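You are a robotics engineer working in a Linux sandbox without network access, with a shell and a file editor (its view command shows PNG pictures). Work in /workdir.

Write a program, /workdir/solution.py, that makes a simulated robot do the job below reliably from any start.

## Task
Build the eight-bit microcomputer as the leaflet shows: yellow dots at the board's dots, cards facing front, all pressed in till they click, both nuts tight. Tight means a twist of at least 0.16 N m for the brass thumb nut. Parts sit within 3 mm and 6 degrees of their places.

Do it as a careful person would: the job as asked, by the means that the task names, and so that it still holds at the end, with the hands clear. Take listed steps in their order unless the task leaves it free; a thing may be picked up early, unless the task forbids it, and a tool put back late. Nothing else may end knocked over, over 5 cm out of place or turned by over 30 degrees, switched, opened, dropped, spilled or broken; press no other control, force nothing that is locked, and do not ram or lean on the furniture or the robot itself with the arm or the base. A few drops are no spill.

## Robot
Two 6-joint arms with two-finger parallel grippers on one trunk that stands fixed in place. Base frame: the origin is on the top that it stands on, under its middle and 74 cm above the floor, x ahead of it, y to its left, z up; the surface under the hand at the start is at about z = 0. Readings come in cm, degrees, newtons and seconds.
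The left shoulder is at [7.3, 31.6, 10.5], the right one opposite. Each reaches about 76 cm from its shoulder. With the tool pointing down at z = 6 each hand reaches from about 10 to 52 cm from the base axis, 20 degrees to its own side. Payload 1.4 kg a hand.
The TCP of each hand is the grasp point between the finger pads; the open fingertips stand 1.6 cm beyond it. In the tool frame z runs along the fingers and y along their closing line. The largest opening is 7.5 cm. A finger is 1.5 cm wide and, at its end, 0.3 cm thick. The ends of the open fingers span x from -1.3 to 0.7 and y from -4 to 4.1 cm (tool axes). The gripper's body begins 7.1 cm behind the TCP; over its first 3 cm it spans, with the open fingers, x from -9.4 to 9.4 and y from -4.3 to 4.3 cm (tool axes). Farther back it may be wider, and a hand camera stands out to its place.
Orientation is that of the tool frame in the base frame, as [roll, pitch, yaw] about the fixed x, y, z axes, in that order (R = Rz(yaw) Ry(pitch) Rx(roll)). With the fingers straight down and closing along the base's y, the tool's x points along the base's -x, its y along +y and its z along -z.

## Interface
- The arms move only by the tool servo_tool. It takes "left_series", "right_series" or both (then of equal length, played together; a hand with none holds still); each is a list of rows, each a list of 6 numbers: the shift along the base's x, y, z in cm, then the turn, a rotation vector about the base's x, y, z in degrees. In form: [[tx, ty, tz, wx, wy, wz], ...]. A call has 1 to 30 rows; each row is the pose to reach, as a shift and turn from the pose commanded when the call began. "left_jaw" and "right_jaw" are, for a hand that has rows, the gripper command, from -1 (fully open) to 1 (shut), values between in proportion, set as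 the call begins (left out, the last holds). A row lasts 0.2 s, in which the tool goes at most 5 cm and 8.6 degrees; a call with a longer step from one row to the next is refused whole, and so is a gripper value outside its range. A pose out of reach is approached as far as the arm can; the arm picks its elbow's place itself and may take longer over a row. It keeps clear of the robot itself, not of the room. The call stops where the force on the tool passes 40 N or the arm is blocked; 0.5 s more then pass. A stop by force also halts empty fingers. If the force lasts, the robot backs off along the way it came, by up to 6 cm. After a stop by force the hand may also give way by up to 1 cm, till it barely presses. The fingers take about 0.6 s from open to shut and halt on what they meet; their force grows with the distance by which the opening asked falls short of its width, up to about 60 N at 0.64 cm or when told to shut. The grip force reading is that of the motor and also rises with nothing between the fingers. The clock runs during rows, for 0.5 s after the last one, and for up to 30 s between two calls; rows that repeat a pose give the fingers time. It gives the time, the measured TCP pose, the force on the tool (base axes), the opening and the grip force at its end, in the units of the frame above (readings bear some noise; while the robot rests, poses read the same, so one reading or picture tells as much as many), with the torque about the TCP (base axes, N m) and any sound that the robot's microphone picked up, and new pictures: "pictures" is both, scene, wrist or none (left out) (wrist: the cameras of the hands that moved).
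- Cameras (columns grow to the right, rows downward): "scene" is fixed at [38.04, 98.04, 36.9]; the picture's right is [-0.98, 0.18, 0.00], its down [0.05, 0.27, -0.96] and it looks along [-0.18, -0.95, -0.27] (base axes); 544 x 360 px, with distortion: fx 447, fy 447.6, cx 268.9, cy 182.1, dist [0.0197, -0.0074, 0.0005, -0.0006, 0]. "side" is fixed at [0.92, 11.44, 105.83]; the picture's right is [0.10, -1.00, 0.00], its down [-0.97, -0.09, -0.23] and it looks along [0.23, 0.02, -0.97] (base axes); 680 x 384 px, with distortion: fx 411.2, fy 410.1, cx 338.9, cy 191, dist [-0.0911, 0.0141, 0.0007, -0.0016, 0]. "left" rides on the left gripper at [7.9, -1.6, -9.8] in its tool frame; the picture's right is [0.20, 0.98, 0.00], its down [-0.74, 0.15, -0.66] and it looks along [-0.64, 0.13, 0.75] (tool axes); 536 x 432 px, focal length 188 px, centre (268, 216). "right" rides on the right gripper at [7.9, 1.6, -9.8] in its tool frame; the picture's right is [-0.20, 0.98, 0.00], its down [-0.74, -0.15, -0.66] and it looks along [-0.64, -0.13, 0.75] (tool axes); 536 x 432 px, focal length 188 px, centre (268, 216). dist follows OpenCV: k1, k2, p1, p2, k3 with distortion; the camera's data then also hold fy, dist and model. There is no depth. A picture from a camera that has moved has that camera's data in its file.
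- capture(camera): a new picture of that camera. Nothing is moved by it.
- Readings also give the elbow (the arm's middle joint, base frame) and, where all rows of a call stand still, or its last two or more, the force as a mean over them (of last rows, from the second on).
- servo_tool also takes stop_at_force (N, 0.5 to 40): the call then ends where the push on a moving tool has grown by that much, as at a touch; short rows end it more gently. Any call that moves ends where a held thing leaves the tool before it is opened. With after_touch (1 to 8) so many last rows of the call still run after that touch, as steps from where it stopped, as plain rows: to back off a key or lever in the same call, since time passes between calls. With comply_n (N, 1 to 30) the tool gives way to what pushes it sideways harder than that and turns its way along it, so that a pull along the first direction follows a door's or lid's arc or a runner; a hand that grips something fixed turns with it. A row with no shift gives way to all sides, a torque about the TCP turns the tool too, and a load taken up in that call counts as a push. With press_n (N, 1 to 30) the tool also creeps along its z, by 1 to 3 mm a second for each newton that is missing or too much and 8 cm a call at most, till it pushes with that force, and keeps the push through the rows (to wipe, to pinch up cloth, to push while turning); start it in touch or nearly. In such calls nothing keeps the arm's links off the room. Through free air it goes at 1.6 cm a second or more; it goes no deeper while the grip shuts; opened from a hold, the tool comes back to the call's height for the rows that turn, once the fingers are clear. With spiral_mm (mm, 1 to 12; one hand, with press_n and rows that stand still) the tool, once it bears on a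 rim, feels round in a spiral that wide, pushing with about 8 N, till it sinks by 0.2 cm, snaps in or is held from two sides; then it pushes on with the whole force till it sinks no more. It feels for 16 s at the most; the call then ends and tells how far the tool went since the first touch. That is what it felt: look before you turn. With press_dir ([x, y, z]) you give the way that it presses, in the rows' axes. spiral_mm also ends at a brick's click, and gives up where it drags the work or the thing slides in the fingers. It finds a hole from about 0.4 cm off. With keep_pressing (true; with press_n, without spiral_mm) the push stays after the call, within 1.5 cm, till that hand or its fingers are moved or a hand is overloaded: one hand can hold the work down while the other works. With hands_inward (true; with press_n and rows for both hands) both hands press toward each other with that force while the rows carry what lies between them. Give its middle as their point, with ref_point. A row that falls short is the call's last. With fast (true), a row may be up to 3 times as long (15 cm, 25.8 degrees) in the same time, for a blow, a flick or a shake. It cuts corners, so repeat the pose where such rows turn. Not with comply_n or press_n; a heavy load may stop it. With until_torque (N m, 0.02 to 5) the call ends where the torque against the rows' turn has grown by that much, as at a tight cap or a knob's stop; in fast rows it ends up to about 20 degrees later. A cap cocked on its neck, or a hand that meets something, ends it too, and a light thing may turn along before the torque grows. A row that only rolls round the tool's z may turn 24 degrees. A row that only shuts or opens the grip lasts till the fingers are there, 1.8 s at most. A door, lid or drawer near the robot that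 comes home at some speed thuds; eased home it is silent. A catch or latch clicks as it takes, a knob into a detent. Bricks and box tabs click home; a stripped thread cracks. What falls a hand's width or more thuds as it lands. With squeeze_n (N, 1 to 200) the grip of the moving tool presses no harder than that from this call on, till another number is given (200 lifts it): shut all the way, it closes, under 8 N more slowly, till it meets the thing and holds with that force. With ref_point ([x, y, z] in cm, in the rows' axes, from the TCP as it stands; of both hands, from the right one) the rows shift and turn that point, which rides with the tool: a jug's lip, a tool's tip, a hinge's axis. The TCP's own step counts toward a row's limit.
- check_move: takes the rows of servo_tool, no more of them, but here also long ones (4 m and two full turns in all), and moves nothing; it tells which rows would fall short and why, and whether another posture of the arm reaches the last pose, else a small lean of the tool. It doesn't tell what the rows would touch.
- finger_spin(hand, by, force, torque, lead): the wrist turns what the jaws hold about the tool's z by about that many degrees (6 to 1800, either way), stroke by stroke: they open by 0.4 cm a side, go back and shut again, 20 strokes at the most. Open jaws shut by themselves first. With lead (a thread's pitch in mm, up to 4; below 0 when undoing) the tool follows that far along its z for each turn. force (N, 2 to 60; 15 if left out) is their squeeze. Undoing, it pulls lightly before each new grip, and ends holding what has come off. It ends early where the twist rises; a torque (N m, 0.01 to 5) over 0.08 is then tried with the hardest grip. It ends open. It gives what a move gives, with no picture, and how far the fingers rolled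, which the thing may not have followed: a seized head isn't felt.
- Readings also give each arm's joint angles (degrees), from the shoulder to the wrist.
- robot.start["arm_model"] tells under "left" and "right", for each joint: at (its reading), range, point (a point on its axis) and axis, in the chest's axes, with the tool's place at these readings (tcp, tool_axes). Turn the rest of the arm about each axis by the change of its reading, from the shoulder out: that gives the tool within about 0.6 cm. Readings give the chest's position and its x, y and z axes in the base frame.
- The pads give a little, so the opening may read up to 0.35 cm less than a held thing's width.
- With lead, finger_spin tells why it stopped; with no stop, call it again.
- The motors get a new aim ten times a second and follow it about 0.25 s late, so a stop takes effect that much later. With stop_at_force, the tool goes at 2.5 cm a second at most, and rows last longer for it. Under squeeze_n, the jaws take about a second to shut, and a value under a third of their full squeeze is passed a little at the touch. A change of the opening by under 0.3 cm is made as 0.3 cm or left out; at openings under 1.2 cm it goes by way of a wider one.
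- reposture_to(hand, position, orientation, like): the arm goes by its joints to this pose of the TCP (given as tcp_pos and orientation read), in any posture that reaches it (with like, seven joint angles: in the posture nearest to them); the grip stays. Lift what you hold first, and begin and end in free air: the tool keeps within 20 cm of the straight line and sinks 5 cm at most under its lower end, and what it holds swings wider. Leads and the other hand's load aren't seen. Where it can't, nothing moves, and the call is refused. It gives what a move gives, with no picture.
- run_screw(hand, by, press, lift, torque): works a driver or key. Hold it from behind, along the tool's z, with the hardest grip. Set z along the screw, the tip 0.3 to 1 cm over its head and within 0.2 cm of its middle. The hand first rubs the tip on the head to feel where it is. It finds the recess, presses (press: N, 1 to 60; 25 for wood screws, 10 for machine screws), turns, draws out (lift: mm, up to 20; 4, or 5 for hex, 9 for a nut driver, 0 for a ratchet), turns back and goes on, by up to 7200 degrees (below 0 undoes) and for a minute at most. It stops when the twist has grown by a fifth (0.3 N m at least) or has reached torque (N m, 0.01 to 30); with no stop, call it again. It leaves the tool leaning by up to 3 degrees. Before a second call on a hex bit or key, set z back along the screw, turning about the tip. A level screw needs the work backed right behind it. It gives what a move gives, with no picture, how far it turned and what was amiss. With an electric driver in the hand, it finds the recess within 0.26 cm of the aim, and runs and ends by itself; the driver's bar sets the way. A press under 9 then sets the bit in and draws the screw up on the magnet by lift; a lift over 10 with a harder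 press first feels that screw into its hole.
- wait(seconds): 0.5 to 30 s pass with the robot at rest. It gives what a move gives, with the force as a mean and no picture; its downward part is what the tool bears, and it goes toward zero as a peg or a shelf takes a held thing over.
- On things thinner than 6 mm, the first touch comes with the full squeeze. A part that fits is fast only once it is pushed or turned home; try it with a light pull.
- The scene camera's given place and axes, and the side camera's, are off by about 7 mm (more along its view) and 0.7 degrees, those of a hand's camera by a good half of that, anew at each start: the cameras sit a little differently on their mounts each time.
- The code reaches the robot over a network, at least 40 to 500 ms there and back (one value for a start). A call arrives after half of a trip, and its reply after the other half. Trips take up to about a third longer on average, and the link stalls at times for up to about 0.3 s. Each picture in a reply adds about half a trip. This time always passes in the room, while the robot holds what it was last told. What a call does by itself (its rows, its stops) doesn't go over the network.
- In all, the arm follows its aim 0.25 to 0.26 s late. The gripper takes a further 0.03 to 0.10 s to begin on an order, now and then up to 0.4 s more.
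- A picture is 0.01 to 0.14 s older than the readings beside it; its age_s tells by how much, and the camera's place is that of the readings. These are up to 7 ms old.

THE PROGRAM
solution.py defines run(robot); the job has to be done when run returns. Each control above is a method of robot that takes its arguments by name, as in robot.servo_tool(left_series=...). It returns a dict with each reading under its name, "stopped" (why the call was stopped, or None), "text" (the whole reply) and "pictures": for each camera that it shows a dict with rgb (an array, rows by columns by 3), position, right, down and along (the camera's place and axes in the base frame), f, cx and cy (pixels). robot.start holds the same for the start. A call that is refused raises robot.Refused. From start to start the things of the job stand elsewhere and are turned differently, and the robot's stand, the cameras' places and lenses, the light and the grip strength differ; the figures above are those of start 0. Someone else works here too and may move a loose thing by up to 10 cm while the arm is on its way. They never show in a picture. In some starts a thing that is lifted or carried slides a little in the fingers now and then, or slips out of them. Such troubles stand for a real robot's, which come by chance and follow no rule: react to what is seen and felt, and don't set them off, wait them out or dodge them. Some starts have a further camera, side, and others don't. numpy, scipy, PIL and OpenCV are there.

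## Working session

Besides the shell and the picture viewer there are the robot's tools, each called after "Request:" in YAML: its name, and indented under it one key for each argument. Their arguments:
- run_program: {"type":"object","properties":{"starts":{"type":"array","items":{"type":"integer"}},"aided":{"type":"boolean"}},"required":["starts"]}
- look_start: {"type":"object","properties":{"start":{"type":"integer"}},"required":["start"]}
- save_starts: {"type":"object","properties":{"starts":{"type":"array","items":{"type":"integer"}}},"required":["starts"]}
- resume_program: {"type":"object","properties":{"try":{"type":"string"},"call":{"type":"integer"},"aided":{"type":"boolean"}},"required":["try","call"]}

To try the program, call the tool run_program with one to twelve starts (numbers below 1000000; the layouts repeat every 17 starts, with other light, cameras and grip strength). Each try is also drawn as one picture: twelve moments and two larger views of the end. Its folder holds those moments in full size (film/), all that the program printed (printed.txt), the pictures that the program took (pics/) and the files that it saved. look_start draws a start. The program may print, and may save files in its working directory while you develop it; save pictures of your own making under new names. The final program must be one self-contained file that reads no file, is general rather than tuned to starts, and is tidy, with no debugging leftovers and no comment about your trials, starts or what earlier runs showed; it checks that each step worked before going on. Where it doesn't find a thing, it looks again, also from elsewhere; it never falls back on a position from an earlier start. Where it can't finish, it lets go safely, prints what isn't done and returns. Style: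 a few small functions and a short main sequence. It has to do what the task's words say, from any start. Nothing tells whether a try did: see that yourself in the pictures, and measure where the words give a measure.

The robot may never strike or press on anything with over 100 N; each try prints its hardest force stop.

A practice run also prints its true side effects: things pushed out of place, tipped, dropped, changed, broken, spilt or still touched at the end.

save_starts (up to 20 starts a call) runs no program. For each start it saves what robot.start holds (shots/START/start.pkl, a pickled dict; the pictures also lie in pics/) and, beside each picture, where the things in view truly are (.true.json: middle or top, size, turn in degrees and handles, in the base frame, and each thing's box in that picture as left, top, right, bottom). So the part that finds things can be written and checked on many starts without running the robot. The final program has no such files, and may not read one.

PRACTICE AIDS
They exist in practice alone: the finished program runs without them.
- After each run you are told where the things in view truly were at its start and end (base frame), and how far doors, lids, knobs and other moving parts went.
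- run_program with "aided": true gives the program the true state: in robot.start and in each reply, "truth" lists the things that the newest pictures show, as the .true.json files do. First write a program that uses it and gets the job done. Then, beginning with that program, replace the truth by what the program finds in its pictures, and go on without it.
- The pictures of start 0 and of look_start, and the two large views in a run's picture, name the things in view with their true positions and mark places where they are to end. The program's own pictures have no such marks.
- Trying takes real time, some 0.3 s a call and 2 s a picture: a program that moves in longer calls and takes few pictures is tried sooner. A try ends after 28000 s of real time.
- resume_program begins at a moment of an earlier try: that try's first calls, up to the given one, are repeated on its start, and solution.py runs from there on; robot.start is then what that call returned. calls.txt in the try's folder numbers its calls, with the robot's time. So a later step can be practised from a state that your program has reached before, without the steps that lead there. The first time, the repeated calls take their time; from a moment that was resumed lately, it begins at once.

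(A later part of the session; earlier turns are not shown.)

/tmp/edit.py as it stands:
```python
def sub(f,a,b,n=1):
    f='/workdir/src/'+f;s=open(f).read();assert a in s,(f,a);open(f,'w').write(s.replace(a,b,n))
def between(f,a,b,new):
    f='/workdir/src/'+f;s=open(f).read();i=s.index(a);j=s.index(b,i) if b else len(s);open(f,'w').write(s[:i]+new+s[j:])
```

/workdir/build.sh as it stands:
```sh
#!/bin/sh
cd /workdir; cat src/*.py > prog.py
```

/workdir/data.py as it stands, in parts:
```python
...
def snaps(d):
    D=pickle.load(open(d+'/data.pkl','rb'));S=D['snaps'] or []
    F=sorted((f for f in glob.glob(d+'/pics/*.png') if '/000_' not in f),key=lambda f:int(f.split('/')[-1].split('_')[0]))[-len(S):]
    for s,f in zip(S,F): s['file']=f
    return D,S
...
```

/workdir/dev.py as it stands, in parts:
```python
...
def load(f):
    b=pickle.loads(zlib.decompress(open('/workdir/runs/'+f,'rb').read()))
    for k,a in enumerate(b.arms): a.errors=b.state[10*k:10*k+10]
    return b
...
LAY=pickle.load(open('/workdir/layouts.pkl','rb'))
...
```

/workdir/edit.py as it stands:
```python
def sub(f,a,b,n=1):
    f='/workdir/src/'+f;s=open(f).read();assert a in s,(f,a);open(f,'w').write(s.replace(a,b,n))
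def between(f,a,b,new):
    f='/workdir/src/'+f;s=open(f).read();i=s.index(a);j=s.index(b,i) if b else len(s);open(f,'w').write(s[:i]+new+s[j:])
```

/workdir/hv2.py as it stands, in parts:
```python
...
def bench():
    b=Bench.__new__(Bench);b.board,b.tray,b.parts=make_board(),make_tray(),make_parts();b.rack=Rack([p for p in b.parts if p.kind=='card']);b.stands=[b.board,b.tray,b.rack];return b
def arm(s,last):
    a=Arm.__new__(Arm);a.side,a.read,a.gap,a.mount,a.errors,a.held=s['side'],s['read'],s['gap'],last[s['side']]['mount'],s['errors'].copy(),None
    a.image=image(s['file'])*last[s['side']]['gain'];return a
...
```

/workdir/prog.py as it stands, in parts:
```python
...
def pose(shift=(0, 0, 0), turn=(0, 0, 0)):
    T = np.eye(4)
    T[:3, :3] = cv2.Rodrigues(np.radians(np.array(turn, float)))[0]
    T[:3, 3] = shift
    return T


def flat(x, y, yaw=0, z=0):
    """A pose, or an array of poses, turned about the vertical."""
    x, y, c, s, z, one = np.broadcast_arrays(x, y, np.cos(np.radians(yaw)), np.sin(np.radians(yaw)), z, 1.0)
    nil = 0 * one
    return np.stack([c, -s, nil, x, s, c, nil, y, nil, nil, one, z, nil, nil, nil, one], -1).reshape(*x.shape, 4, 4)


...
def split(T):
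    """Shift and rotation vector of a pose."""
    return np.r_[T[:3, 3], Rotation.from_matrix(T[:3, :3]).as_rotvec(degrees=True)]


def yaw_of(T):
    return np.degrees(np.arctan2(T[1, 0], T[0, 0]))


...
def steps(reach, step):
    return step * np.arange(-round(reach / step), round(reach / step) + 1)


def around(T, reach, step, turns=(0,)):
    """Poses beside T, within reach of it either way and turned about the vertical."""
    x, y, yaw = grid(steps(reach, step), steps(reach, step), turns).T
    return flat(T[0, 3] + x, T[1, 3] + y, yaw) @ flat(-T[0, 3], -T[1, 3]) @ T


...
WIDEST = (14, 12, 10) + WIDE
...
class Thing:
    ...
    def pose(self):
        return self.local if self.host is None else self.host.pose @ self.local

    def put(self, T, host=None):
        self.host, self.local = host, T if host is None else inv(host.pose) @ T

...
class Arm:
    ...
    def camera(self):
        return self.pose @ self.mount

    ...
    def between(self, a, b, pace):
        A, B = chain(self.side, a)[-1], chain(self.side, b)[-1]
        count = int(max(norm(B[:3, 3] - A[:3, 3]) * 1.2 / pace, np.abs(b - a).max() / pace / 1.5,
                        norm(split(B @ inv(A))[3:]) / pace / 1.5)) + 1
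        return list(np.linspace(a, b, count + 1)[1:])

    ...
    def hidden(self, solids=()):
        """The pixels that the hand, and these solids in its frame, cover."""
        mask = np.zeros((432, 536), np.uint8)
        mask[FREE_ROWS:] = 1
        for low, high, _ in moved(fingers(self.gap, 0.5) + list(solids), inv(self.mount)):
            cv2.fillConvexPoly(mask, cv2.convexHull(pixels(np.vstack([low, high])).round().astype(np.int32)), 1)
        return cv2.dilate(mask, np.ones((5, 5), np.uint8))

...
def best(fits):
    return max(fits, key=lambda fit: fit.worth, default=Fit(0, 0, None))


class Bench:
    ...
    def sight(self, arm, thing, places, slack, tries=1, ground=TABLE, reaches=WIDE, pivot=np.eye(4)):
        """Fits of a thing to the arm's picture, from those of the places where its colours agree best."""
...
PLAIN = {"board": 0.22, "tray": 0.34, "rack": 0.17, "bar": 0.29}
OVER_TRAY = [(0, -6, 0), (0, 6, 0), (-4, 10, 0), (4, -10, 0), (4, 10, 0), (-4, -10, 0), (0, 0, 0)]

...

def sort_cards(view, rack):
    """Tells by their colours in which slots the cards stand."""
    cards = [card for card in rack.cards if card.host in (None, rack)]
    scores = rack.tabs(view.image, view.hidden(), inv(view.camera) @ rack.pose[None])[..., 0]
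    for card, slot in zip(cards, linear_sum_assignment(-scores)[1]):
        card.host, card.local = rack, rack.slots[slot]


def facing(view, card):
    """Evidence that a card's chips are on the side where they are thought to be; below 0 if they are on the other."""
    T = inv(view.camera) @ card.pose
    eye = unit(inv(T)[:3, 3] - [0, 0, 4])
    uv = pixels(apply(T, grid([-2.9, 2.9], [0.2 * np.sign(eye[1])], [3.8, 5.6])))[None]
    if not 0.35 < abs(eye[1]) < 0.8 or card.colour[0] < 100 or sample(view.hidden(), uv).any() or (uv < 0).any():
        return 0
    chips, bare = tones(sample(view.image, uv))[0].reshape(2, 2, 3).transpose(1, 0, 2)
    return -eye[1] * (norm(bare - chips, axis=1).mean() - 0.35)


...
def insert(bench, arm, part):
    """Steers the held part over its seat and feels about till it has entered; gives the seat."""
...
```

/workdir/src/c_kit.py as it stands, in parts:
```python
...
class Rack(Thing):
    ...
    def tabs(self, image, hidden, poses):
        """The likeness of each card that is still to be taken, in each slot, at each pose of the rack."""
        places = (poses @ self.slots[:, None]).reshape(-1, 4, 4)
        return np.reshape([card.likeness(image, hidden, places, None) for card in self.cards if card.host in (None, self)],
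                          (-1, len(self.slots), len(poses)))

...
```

View /tmp/m.png

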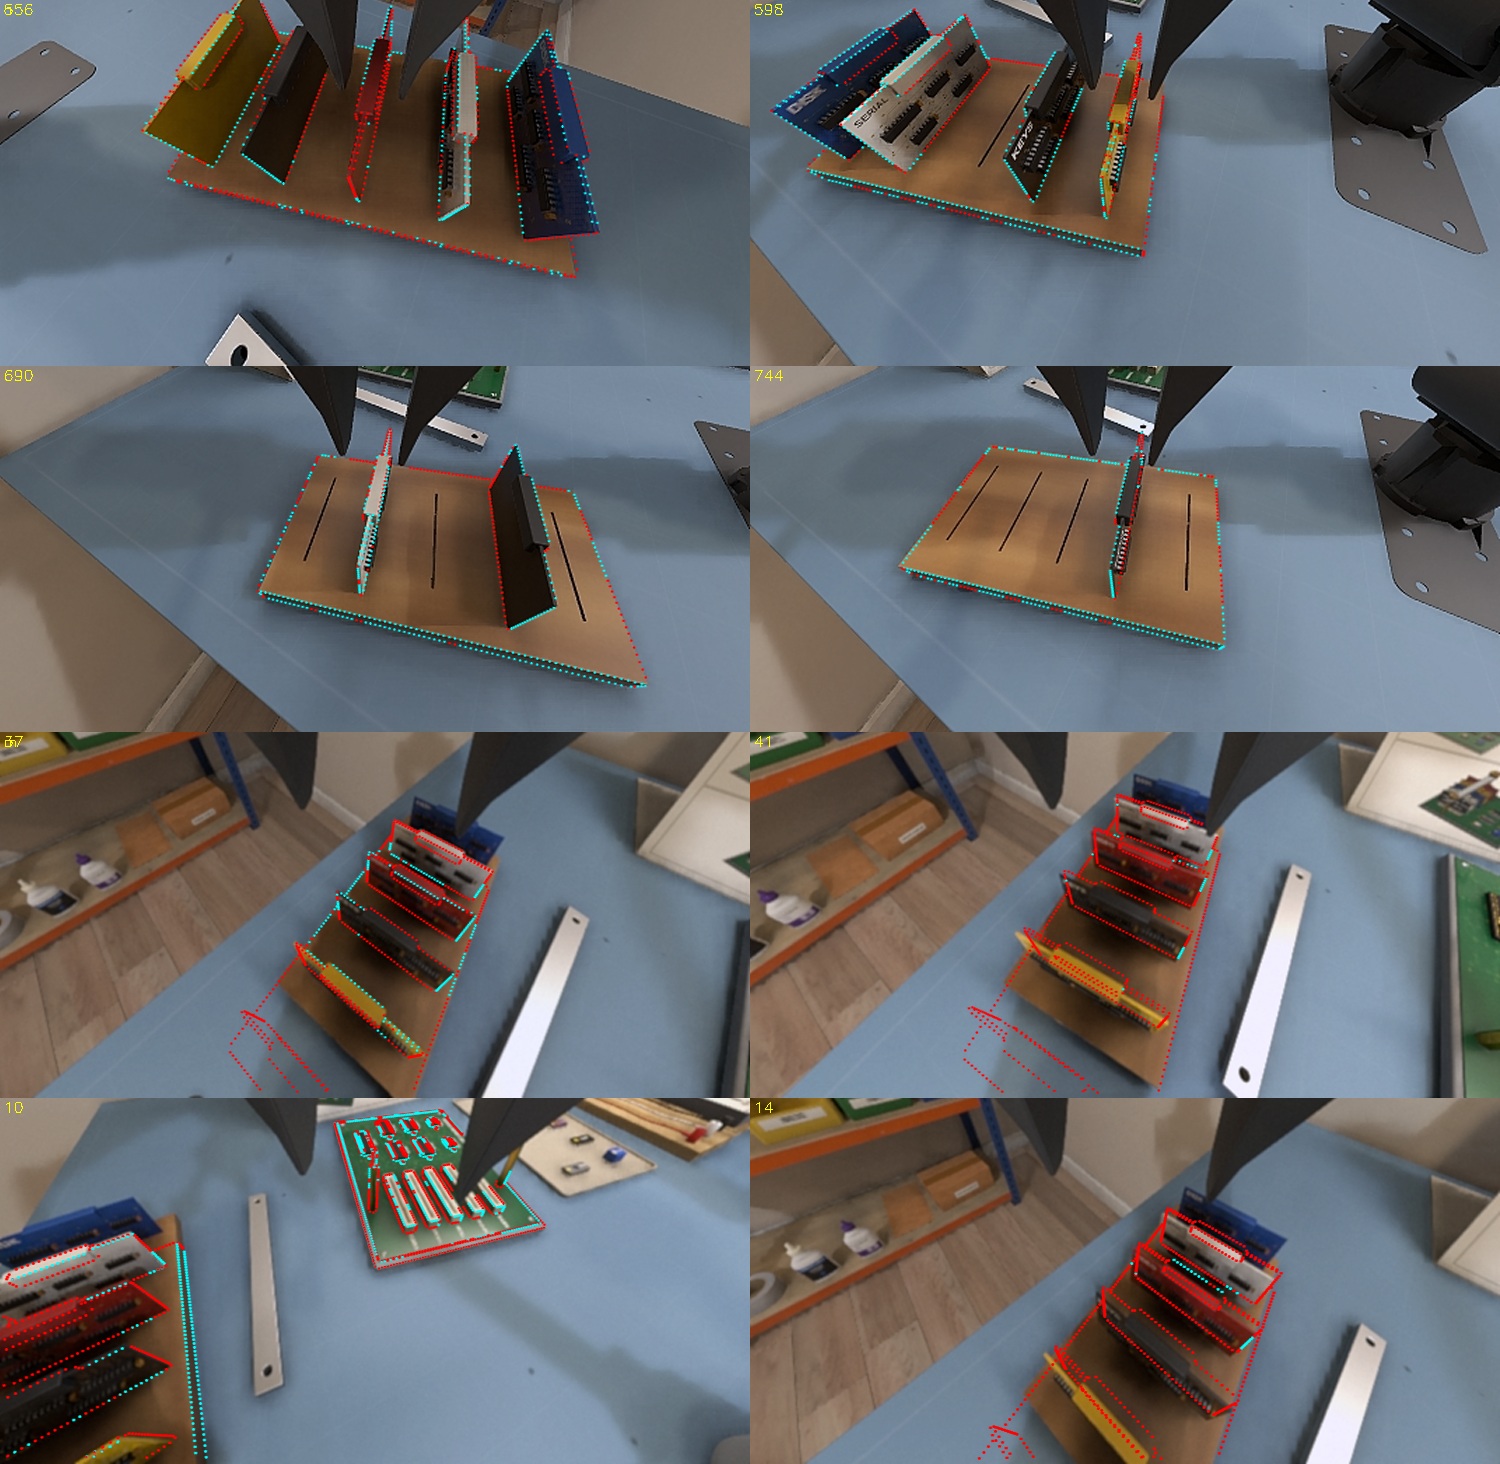

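```bash
cd /workdir && awk -F'[][]' '$2>=543 && $2<=560' runs/028_start68/log.txt | cut -c1-150; cat ev.py
```

```text
[543] FIT red card real 1003 cpu 100
[543]  plan red card left tilt 5 [ 44.23   8.47 109.4   63.52  98.38 -59.56] None 0.0s
[548]     see rack  w 0.26 q 0.41 3 [ 0.76  0.28  0.27 -2.5   0.21 -0.6 ]
[548]  grip
[550]     see rack  w 0.23 q 0.35  [-0.02  0.02 -0.01  0.   -0.19 -0.04]
[551]    settle 1 [-0.01 -0.06 -0.02] [-0.11  0.13 -0.25] bias [ 0.14 -0.55  0.48  0.12  0.13 -0.07]
[552]     see rack  w 0.19 q 0.30  [-0.2  -0.01 -0.03  0.1   0.17  0.29]
[555]    settle 3 [-0.01 -0.05  0.12] [ 0.14 -0.27  0.1 ] bias [-0.06 -0.63  0.32  0.19 -0.2  -0.19]
[556]     see rack  w 0.18 q 0.30  [0.03 0.1  0.18 0.27 0.25 0.04]
[558]    grip 0.68 59.9
[559]  insert
import os;os.chdir('/tmp')
import sys;sys.path.insert(0,'/workdir')
import dev,prog,time,data
from dev import *
from data import snaps,arm_of,image,fits as old_fits,PARTS
import glob
class R:
    start={s+k:v for s,y in(('left',30),('right',-30)) for k,v in(('_tcp_pos',[35,y,12]),('_orientation',[180,0,180]),('_finger_gap',7.5),('_wrist_torque',[0,0,0]),('_ft_force',[0,0,0]),('_finger_force',0))}|dict(text='',time=0,stopped=None)
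def gain(ims):
    p=np.array(ims)[:,:262:3,::3].reshape(-1,3)+20;r=p[:,2]/p[:,0]
    return np.float32(TABLE/(np.median(p[r>np.percentile(r,75)],0)-20))
def session(d):
    D,S=snaps(d);b=Bench(R());BENCH[0]=b;t=Bench(R());cheat(t,int(d.split('start')[1])%17)
    G={s:gain([image(x['file']) for x in S[:8] if x['side']==s]) for s in('left','right')}
    M={s['side']:s['mount'] for s in S};V=[]
    for s in S[:12 if '023_' in d else 8]:
        a=arm_of(d,s);a.mount=M[a.side];a.errors=b.arms[a.side=='right'].errors;a.image=a.image*G[a.side];V.append(a)
    return b,t,V
def sessions(p='02[345]_*'): return sorted(glob.glob('/workdir/runs/'+p))
```

```bash
cd /workdir && cat > /tmp/dbg.py <<'E'
import sys;sys.path.insert(0,'/workdir')
from hv2 import *
b=bench();R=b.rack;LAY=pickle.load(open('/workdir/layouts.pkl','rb'));L=LAY[0]
D,S=snaps('/workdir/runs/028_start68');last={s['side']:s for s in S};S={s['n']:s for s in S}
for f in D['fits']:
    if f['name']=='rack' and f['n'] in(552,556,744):
        a=arm(S[f['n']],last);T=a.camera@f['T']
        for c in R.cards: c.host=R if c.name in f['on'] else b.board
        print(split(T),[t['centre'] for t in S[f['n']]['truth'] if 'circ' in t['name']]);print(R.tabs(a.image,a.hidden(),f['T'][None])[...,0])
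print([t['centre'] for t in L if 'circ' in t['name']])
E
python /tmp/dbg.py
```

```text
[ 32.48  45.18   0.14  -0.72   0.9  -77.02] [[30.4, 45.1, 3.9], [22.3, 42.9, 3.9], [38.5, 47.3, 3.9], [34.5, 46.2, 3.9], [26.4, 44.0, 3.9]]
[[0.02 0.14 0.16 0.06 0.03]
 [0.55 0.14 0.03 0.08 0.03]
 [0.03 0.12 0.03 0.07 0.45]
 [0.02 0.21 0.03 0.25 0.02]
 [0.02 0.24 0.03 0.13 0.03]]
[ 32.59  45.17   0.32  -0.33   0.93 -76.99] [[30.4, 45.1, 3.9], [22.3, 42.9, 3.9], [38.5, 47.3, 3.9], [34.5, 46.2, 3.9], [26.4, 44.0, 3.9]]
[[0.02 0.12 0.18 0.05 0.03]
 [0.54 0.12 0.03 0.07 0.03]
 [0.03 0.1  0.03 0.06 0.38]
 [0.02 0.2  0.03 0.27 0.03]
 [0.02 0.23 0.02 0.09 0.03]]
[ 32.67  44.94  -0.02  -0.25   0.27 -76.99] [[43.1, 21.0, 4.9], [40.5, 20.9, 4.9], [37.9, 20.8, 4.9], [35.4, 20.8, 4.9], [26.3, 44.0, 3.9]]
[[0.03 0.42 0.04 0.03 0.04]]
[[30.4, 45.1, 3.9], [22.3, 42.9, 3.9], [38.5, 47.3, 3.9], [34.5, 46.2, 3.9], [26.4, 44.0, 3.9]]
```

```bash
cd /workdir && python - <<'E'
from edit import *
between('f_survey.py','def sort_cards','def facing','''def sort_cards(view, rack, inertia=0):
    """Tells by their colours in which slots the cards stand; with inertia, only a plain view moves them."""
    cards = [card for card in rack.cards if card.host in (None, rack)]
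    scores = np.log(rack.tabs(view.image, view.hidden(), inv(view.camera) @ rack.pose[None])[..., 0])
    if inertia:
        scores += inertia * (np.abs(rack.slots[:, 1, 3] - [[card.local[1, 3]] for card in cards]) < 1)
    for card, slot in zip(cards, linear_sum_assignment(-scores)[1]):
        card.host, card.local = rack, rack.slots[slot]


def line_up(bench, view, guess):
    """The rack's best fit about a guess that may be out by a slot; the cards are sorted to suit it."""
    rack, fits = bench.rack, []
    for T in guess @ flat(0, [0, -4.2, 4.2]):
        for _ in range(2):
            rack.put(T)
            sort_cards(view, rack)
            fits += bench.sight(view, rack, around(T, 1.2, 0.6, steps(4, 4)), ROUGH, reaches=WIDEST)
            T = fits[-1].pose
    rack.put(best(fits).pose)
    sort_cards(view, rack)
    return best(fits)


''')
sub('f_survey.py','OVER_TRAY =','ROUGH = (2, 2, 1.5, 3, 3, 5)\nOVER_TRAY =')
E
./build.sh; cat > t14.py <<'E'
from hv2 import *
import prog,sys
b=bench();R=b.rack;old=prog.best
for d in sorted(glob.glob('runs/028_*'))[int(sys.argv[1])::2]:
    D,S=snaps(d);last={s['side']:s for s in S};S={s['n']:s for s in S};seen=set()
    for f in D['fits']:
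        if f['name']!='rack' or f['n']>60 or f['n'] in seen: continue
        seen.add(f['n']);a=arm(S[f['n']],last);T=a.camera@f['T'];L=[]
        for c in R.cards: c.host=None
        def spy(x): L[:]=x;return old(x)
        prog.best=spy;fit=line_up(b,a,flat(*T[:2,3],yaw_of(T)))
        o=[round(c.local[1,3]/4.2) for c in R.cards];print(d[-2:],f['n'],'ok ' if o in([0,2,-2,-1,1],[0,-2,2,1,-1]) else 'BAD',o,' '.join('%.2f/%.2f(%+.0f)'%(*x[:2],(inv(T)@x.pose)[1,3]) for x in L[1::2]))
E
export OMP_NUM_THREADS=1; python t14.py 0 > /tmp/h0.txt & python t14.py 1 > /tmp/h1.txt; wait; sort /tmp/h0.txt /tmp/h1.txt
```

```text
68 12 ok  [0, 2, -2, -1, 1] 0.28/0.38(+0) 0.18/0.37(-4) 0.21/0.30(+5)
68 14 ok  [0, 2, -2, -1, 1] 0.27/0.31(-0) 0.14/0.27(-3) 0.22/0.26(+4)
68 37 ok  [0, 2, -2, -1, 1] 0.24/0.27(+0) 0.17/0.20(-3) 0.21/0.25(+4)
68 41 ok  [0, 2, -2, -1, 1] 0.28/0.29(+0) 0.17/0.24(-5) 0.21/0.24(+4)
70 10 BAD [0, 1, -2, -1, 2] 0.20/0.35(+0) 0.17/0.30(-5) 0.20/0.35(-0)
70 12 ok  [0, 2, -2, -1, 1] 0.23/0.30(-0) 0.16/0.30(-3) 0.21/0.23(+4)
70 14 ok  [0, 2, -2, -1, 1] 0.23/0.28(-0) 0.16/0.26(-4) 0.21/0.21(+4)
70 39 ok  [0, 2, -2, -1, 1] 0.27/0.26(-0) 0.17/0.22(-5) 0.19/0.22(+4)
70 43 ok  [0, 2, -2, -1, 1] 0.27/0.28(+0) 0.18/0.21(-4) 0.19/0.23(+4)
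71 10 ok  [0, 2, -2, -1, 1] 0.19/0.33(-0) 0.22/0.36(-3) 0.14/0.29(+2)
71 12 ok  [0, 2, -2, -1, 1] 0.23/0.26(+0) 0.24/0.27(-4) 0.20/0.31(+4)
71 14 ok  [0, 2, -2, -1, 1] 0.20/0.22(+1) 0.25/0.24(-4) 0.09/0.09(+3)
71 37 ok  [0, 2, -2, -1, 1] 0.22/0.21(-0) 0.25/0.26(-4) 0.20/0.26(+4)
71 41 ok  [0, 2, -2, -1, 1] 0.20/0.23(+0) 0.26/0.27(-3) 0.20/0.29(+5)
73 12 ok  [0, 2, -2, -1, 1] 0.27/0.33(-0) 0.19/0.22(-4) 0.20/0.34(+4)
73 14 ok  [0, 2, -2, -1, 1] 0.33/0.38(+0) 0.22/0.31(-5) 0.25/0.30(+4)
73 37 ok  [0, 2, -2, -1, 1] 0.29/0.34(-0) 0.21/0.31(-4) 0.23/0.31(+4)
73 41 ok  [0, 2, -2, -1, 1] 0.31/0.35(-0) 0.21/0.30(-5) 0.27/0.32(+4)
74 10 BAD [0, 1, -2, -1, 2] 0.22/0.36(-0) 0.18/0.25(-4) 0.18/0.33(+4)
74 12 ok  [0, 2, -2, -1, 1] 0.25/0.31(-0) 0.19/0.28(-4) 0.19/0.23(+4)
74 14 ok  [0, 2, -2, -1, 1] 0.22/0.24(+0) 0.25/0.31(-4) 0.17/0.19(+4)
74 37 ok  [0, 2, -2, -1, 1] 0.21/0.27(-0) 0.23/0.30(-4) 0.19/0.27(+4)
74 41 ok  [0, 2, -2, -1, 1] 0.21/0.25(-0) 0.23/0.33(-4) 0.18/0.21(+4)
75 14 ok  [0, 2, -2, -1, 1] 0.25/0.35(-0) 0.18/0.31(-4) 0.19/0.29(+4)
75 35 ok  [0, 2, -2, -1, 1] 0.28/0.38(+0) 0.20/0.34(-4) 0.24/0.31(+4)
75 39 ok  [0, 2, -2, -1, 1] 0.28/0.35(+0) 0.21/0.33(-4) 0.22/0.31(+4)
75 41 ok  [0, 2, -2, -1, 1] 0.27/0.31(-0) 0.18/0.28(-4) 0.23/0.25(+4)
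80 10 ok  [0, 2, -2, -1, 1] 0.21/0.33(-0) 0.09/0.19(-7) 0.12/0.25(+1)
80 12 ok  [0, 2, -2, -1, 1] 0.28/0.41(-0) 0.12/0.28(-8) 0.28/0.41(-0)
80 14 ok  [0, 2, -2, -1, 1] 0.14/0.26(+2) 0.15/0.28(-8) 0.28/0.39(+0)
80 32 ok  [0, 2, -2, -1, 1] 0.25/0.31(+0) 0.20/0.30(-4) 0.20/0.29(+4)
80 36 ok  [0, 2, -2, -1, 1] 0.25/0.37(-0) 0.21/0.28(-4) 0.24/0.38(+4)
82 10 ok  [0, 2, -2, -1, 1] 0.24/0.31(-0) 0.17/0.28(-4) 0.21/0.31(+4)
82 12 ok  [0, 2, -2, -1, 1] 0.23/0.29(-0) 0.11/0.11(-3) 0.19/0.26(+4)
82 14 ok  [0, 2, -2, -1, 1] 0.18/0.27(+0) 0.15/0.23(-5) 0.14/0.23(+4)
82 35 ok  [0, 2, -2, -1, 1] 0.22/0.29(-0) 0.13/0.18(-3) 0.19/0.24(+4)
82 41 ok  [0, 2, -2, -1, 1] 0.20/0.27(-0) 0.09/0.08(-3) 0.18/0.23(+4)
84 10 ok  [0, 2, -2, -1, 1] 0.26/0.29(-0) 0.14/0.22(-4) 0.13/0.14(+5)
84 12 ok  [0, 2, -2, -1, 1] 0.24/0.25(-0) 0.12/0.20(-4) 0.17/0.17(+5)
84 14 ok  [0, 2, -2, -1, 1] 0.25/0.26(+0) 0.14/0.20(-4) 0.13/0.10(+4)
84 34 ok  [0, 2, -2, -1, 1] 0.23/0.25(+0) 0.12/0.11(-2) 0.11/0.10(+7)
84 38 ok  [0, 2, -2, -1, 1] 0.20/0.21(+1) 0.15/0.19(-4) 0.18/0.22(+4)
84 8 BAD [1, 2, -1, 0, -2] 0.10/0.17(+2) 0.12/0.24(-8) 0.14/0.28(+4)
```

```bash
cd /workdir && ls && wc -l src/*.py && cat build.sh edit.py
```

```text
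__pycache__
an1.py
an2.py
ba0.py
ba1.py
ba2.py
ba3.py
ba_in.pkl
ba_out.pkl
ba_out2.pkl
build.sh
data.py
dev.py
dev_ctx4.py
edit.py
ev.py
fing.py
hv.py
hv2.py
hv3.py
kin.py
kreg.py
layouts.pkl
lib.py
log.txt
mont.py
ortho.py
pics
plantest.py
prog.py
prog_028.py
prog_broken.py
prog_ctx3.py
rack.py
rack_ba.pkl
reach.py
runs
shots
show.py
solution.py
src
start0
sv.py
sweep.pkl
t1.py
t10.py
t11.py
t12.py
t13.py
t14.py
t2.py
t3.py
t4.py
t5.py
t6.py
t7.py
t8.py
t9.py
tr.py
tray.py
tray_ba.pkl
trk.py
v
xp.py
resume: call number = prefix calls + own calls (see calls.txt; _n is one more than own calls). Board moved 6.5cm was NOT flagged as side effect. After force stop cmd = measured pose.
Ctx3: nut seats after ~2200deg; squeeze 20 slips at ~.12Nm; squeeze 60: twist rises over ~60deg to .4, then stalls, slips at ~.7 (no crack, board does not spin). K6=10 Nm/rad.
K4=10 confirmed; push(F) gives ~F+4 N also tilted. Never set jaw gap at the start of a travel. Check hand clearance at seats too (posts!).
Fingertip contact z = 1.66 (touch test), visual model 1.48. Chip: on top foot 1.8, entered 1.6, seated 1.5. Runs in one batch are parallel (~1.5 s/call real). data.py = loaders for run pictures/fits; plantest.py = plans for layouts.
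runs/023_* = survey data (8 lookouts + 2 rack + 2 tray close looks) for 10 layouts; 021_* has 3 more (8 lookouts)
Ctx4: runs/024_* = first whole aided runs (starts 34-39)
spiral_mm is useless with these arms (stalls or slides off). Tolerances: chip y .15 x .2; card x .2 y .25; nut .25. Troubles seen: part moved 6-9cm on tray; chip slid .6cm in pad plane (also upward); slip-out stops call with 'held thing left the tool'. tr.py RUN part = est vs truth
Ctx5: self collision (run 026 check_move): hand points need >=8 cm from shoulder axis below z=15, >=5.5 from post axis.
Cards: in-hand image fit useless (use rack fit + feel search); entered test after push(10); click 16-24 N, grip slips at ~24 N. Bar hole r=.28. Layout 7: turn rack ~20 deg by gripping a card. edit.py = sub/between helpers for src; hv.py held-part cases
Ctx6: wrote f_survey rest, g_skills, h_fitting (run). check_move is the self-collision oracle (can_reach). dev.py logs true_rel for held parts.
   91 src/a_geo.py
  173 src/b_vision.py
  140 src/c_kit.py
  213 src/d_arm.py
  173 src/e_bench.py
  222 src/f_survey.py
  186 src/g_skills.py
  249 src/h_fitting.py
 1447 total
#!/bin/sh
cd /workdir; cat src/*.py > prog.py
def sub(f,a,b,n=1):
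    f='/workdir/src/'+f;s=open(f).read();assert a in s,(f,a);open(f,'w').write(s.replace(a,b,n))
def between(f,a,b,new):
    f='/workdir/src/'+f;s=open(f).read();i=s.index(a);j=s.index(b,i) if b else len(s);open(f,'w').write(s[:i]+new+s[j:])
```

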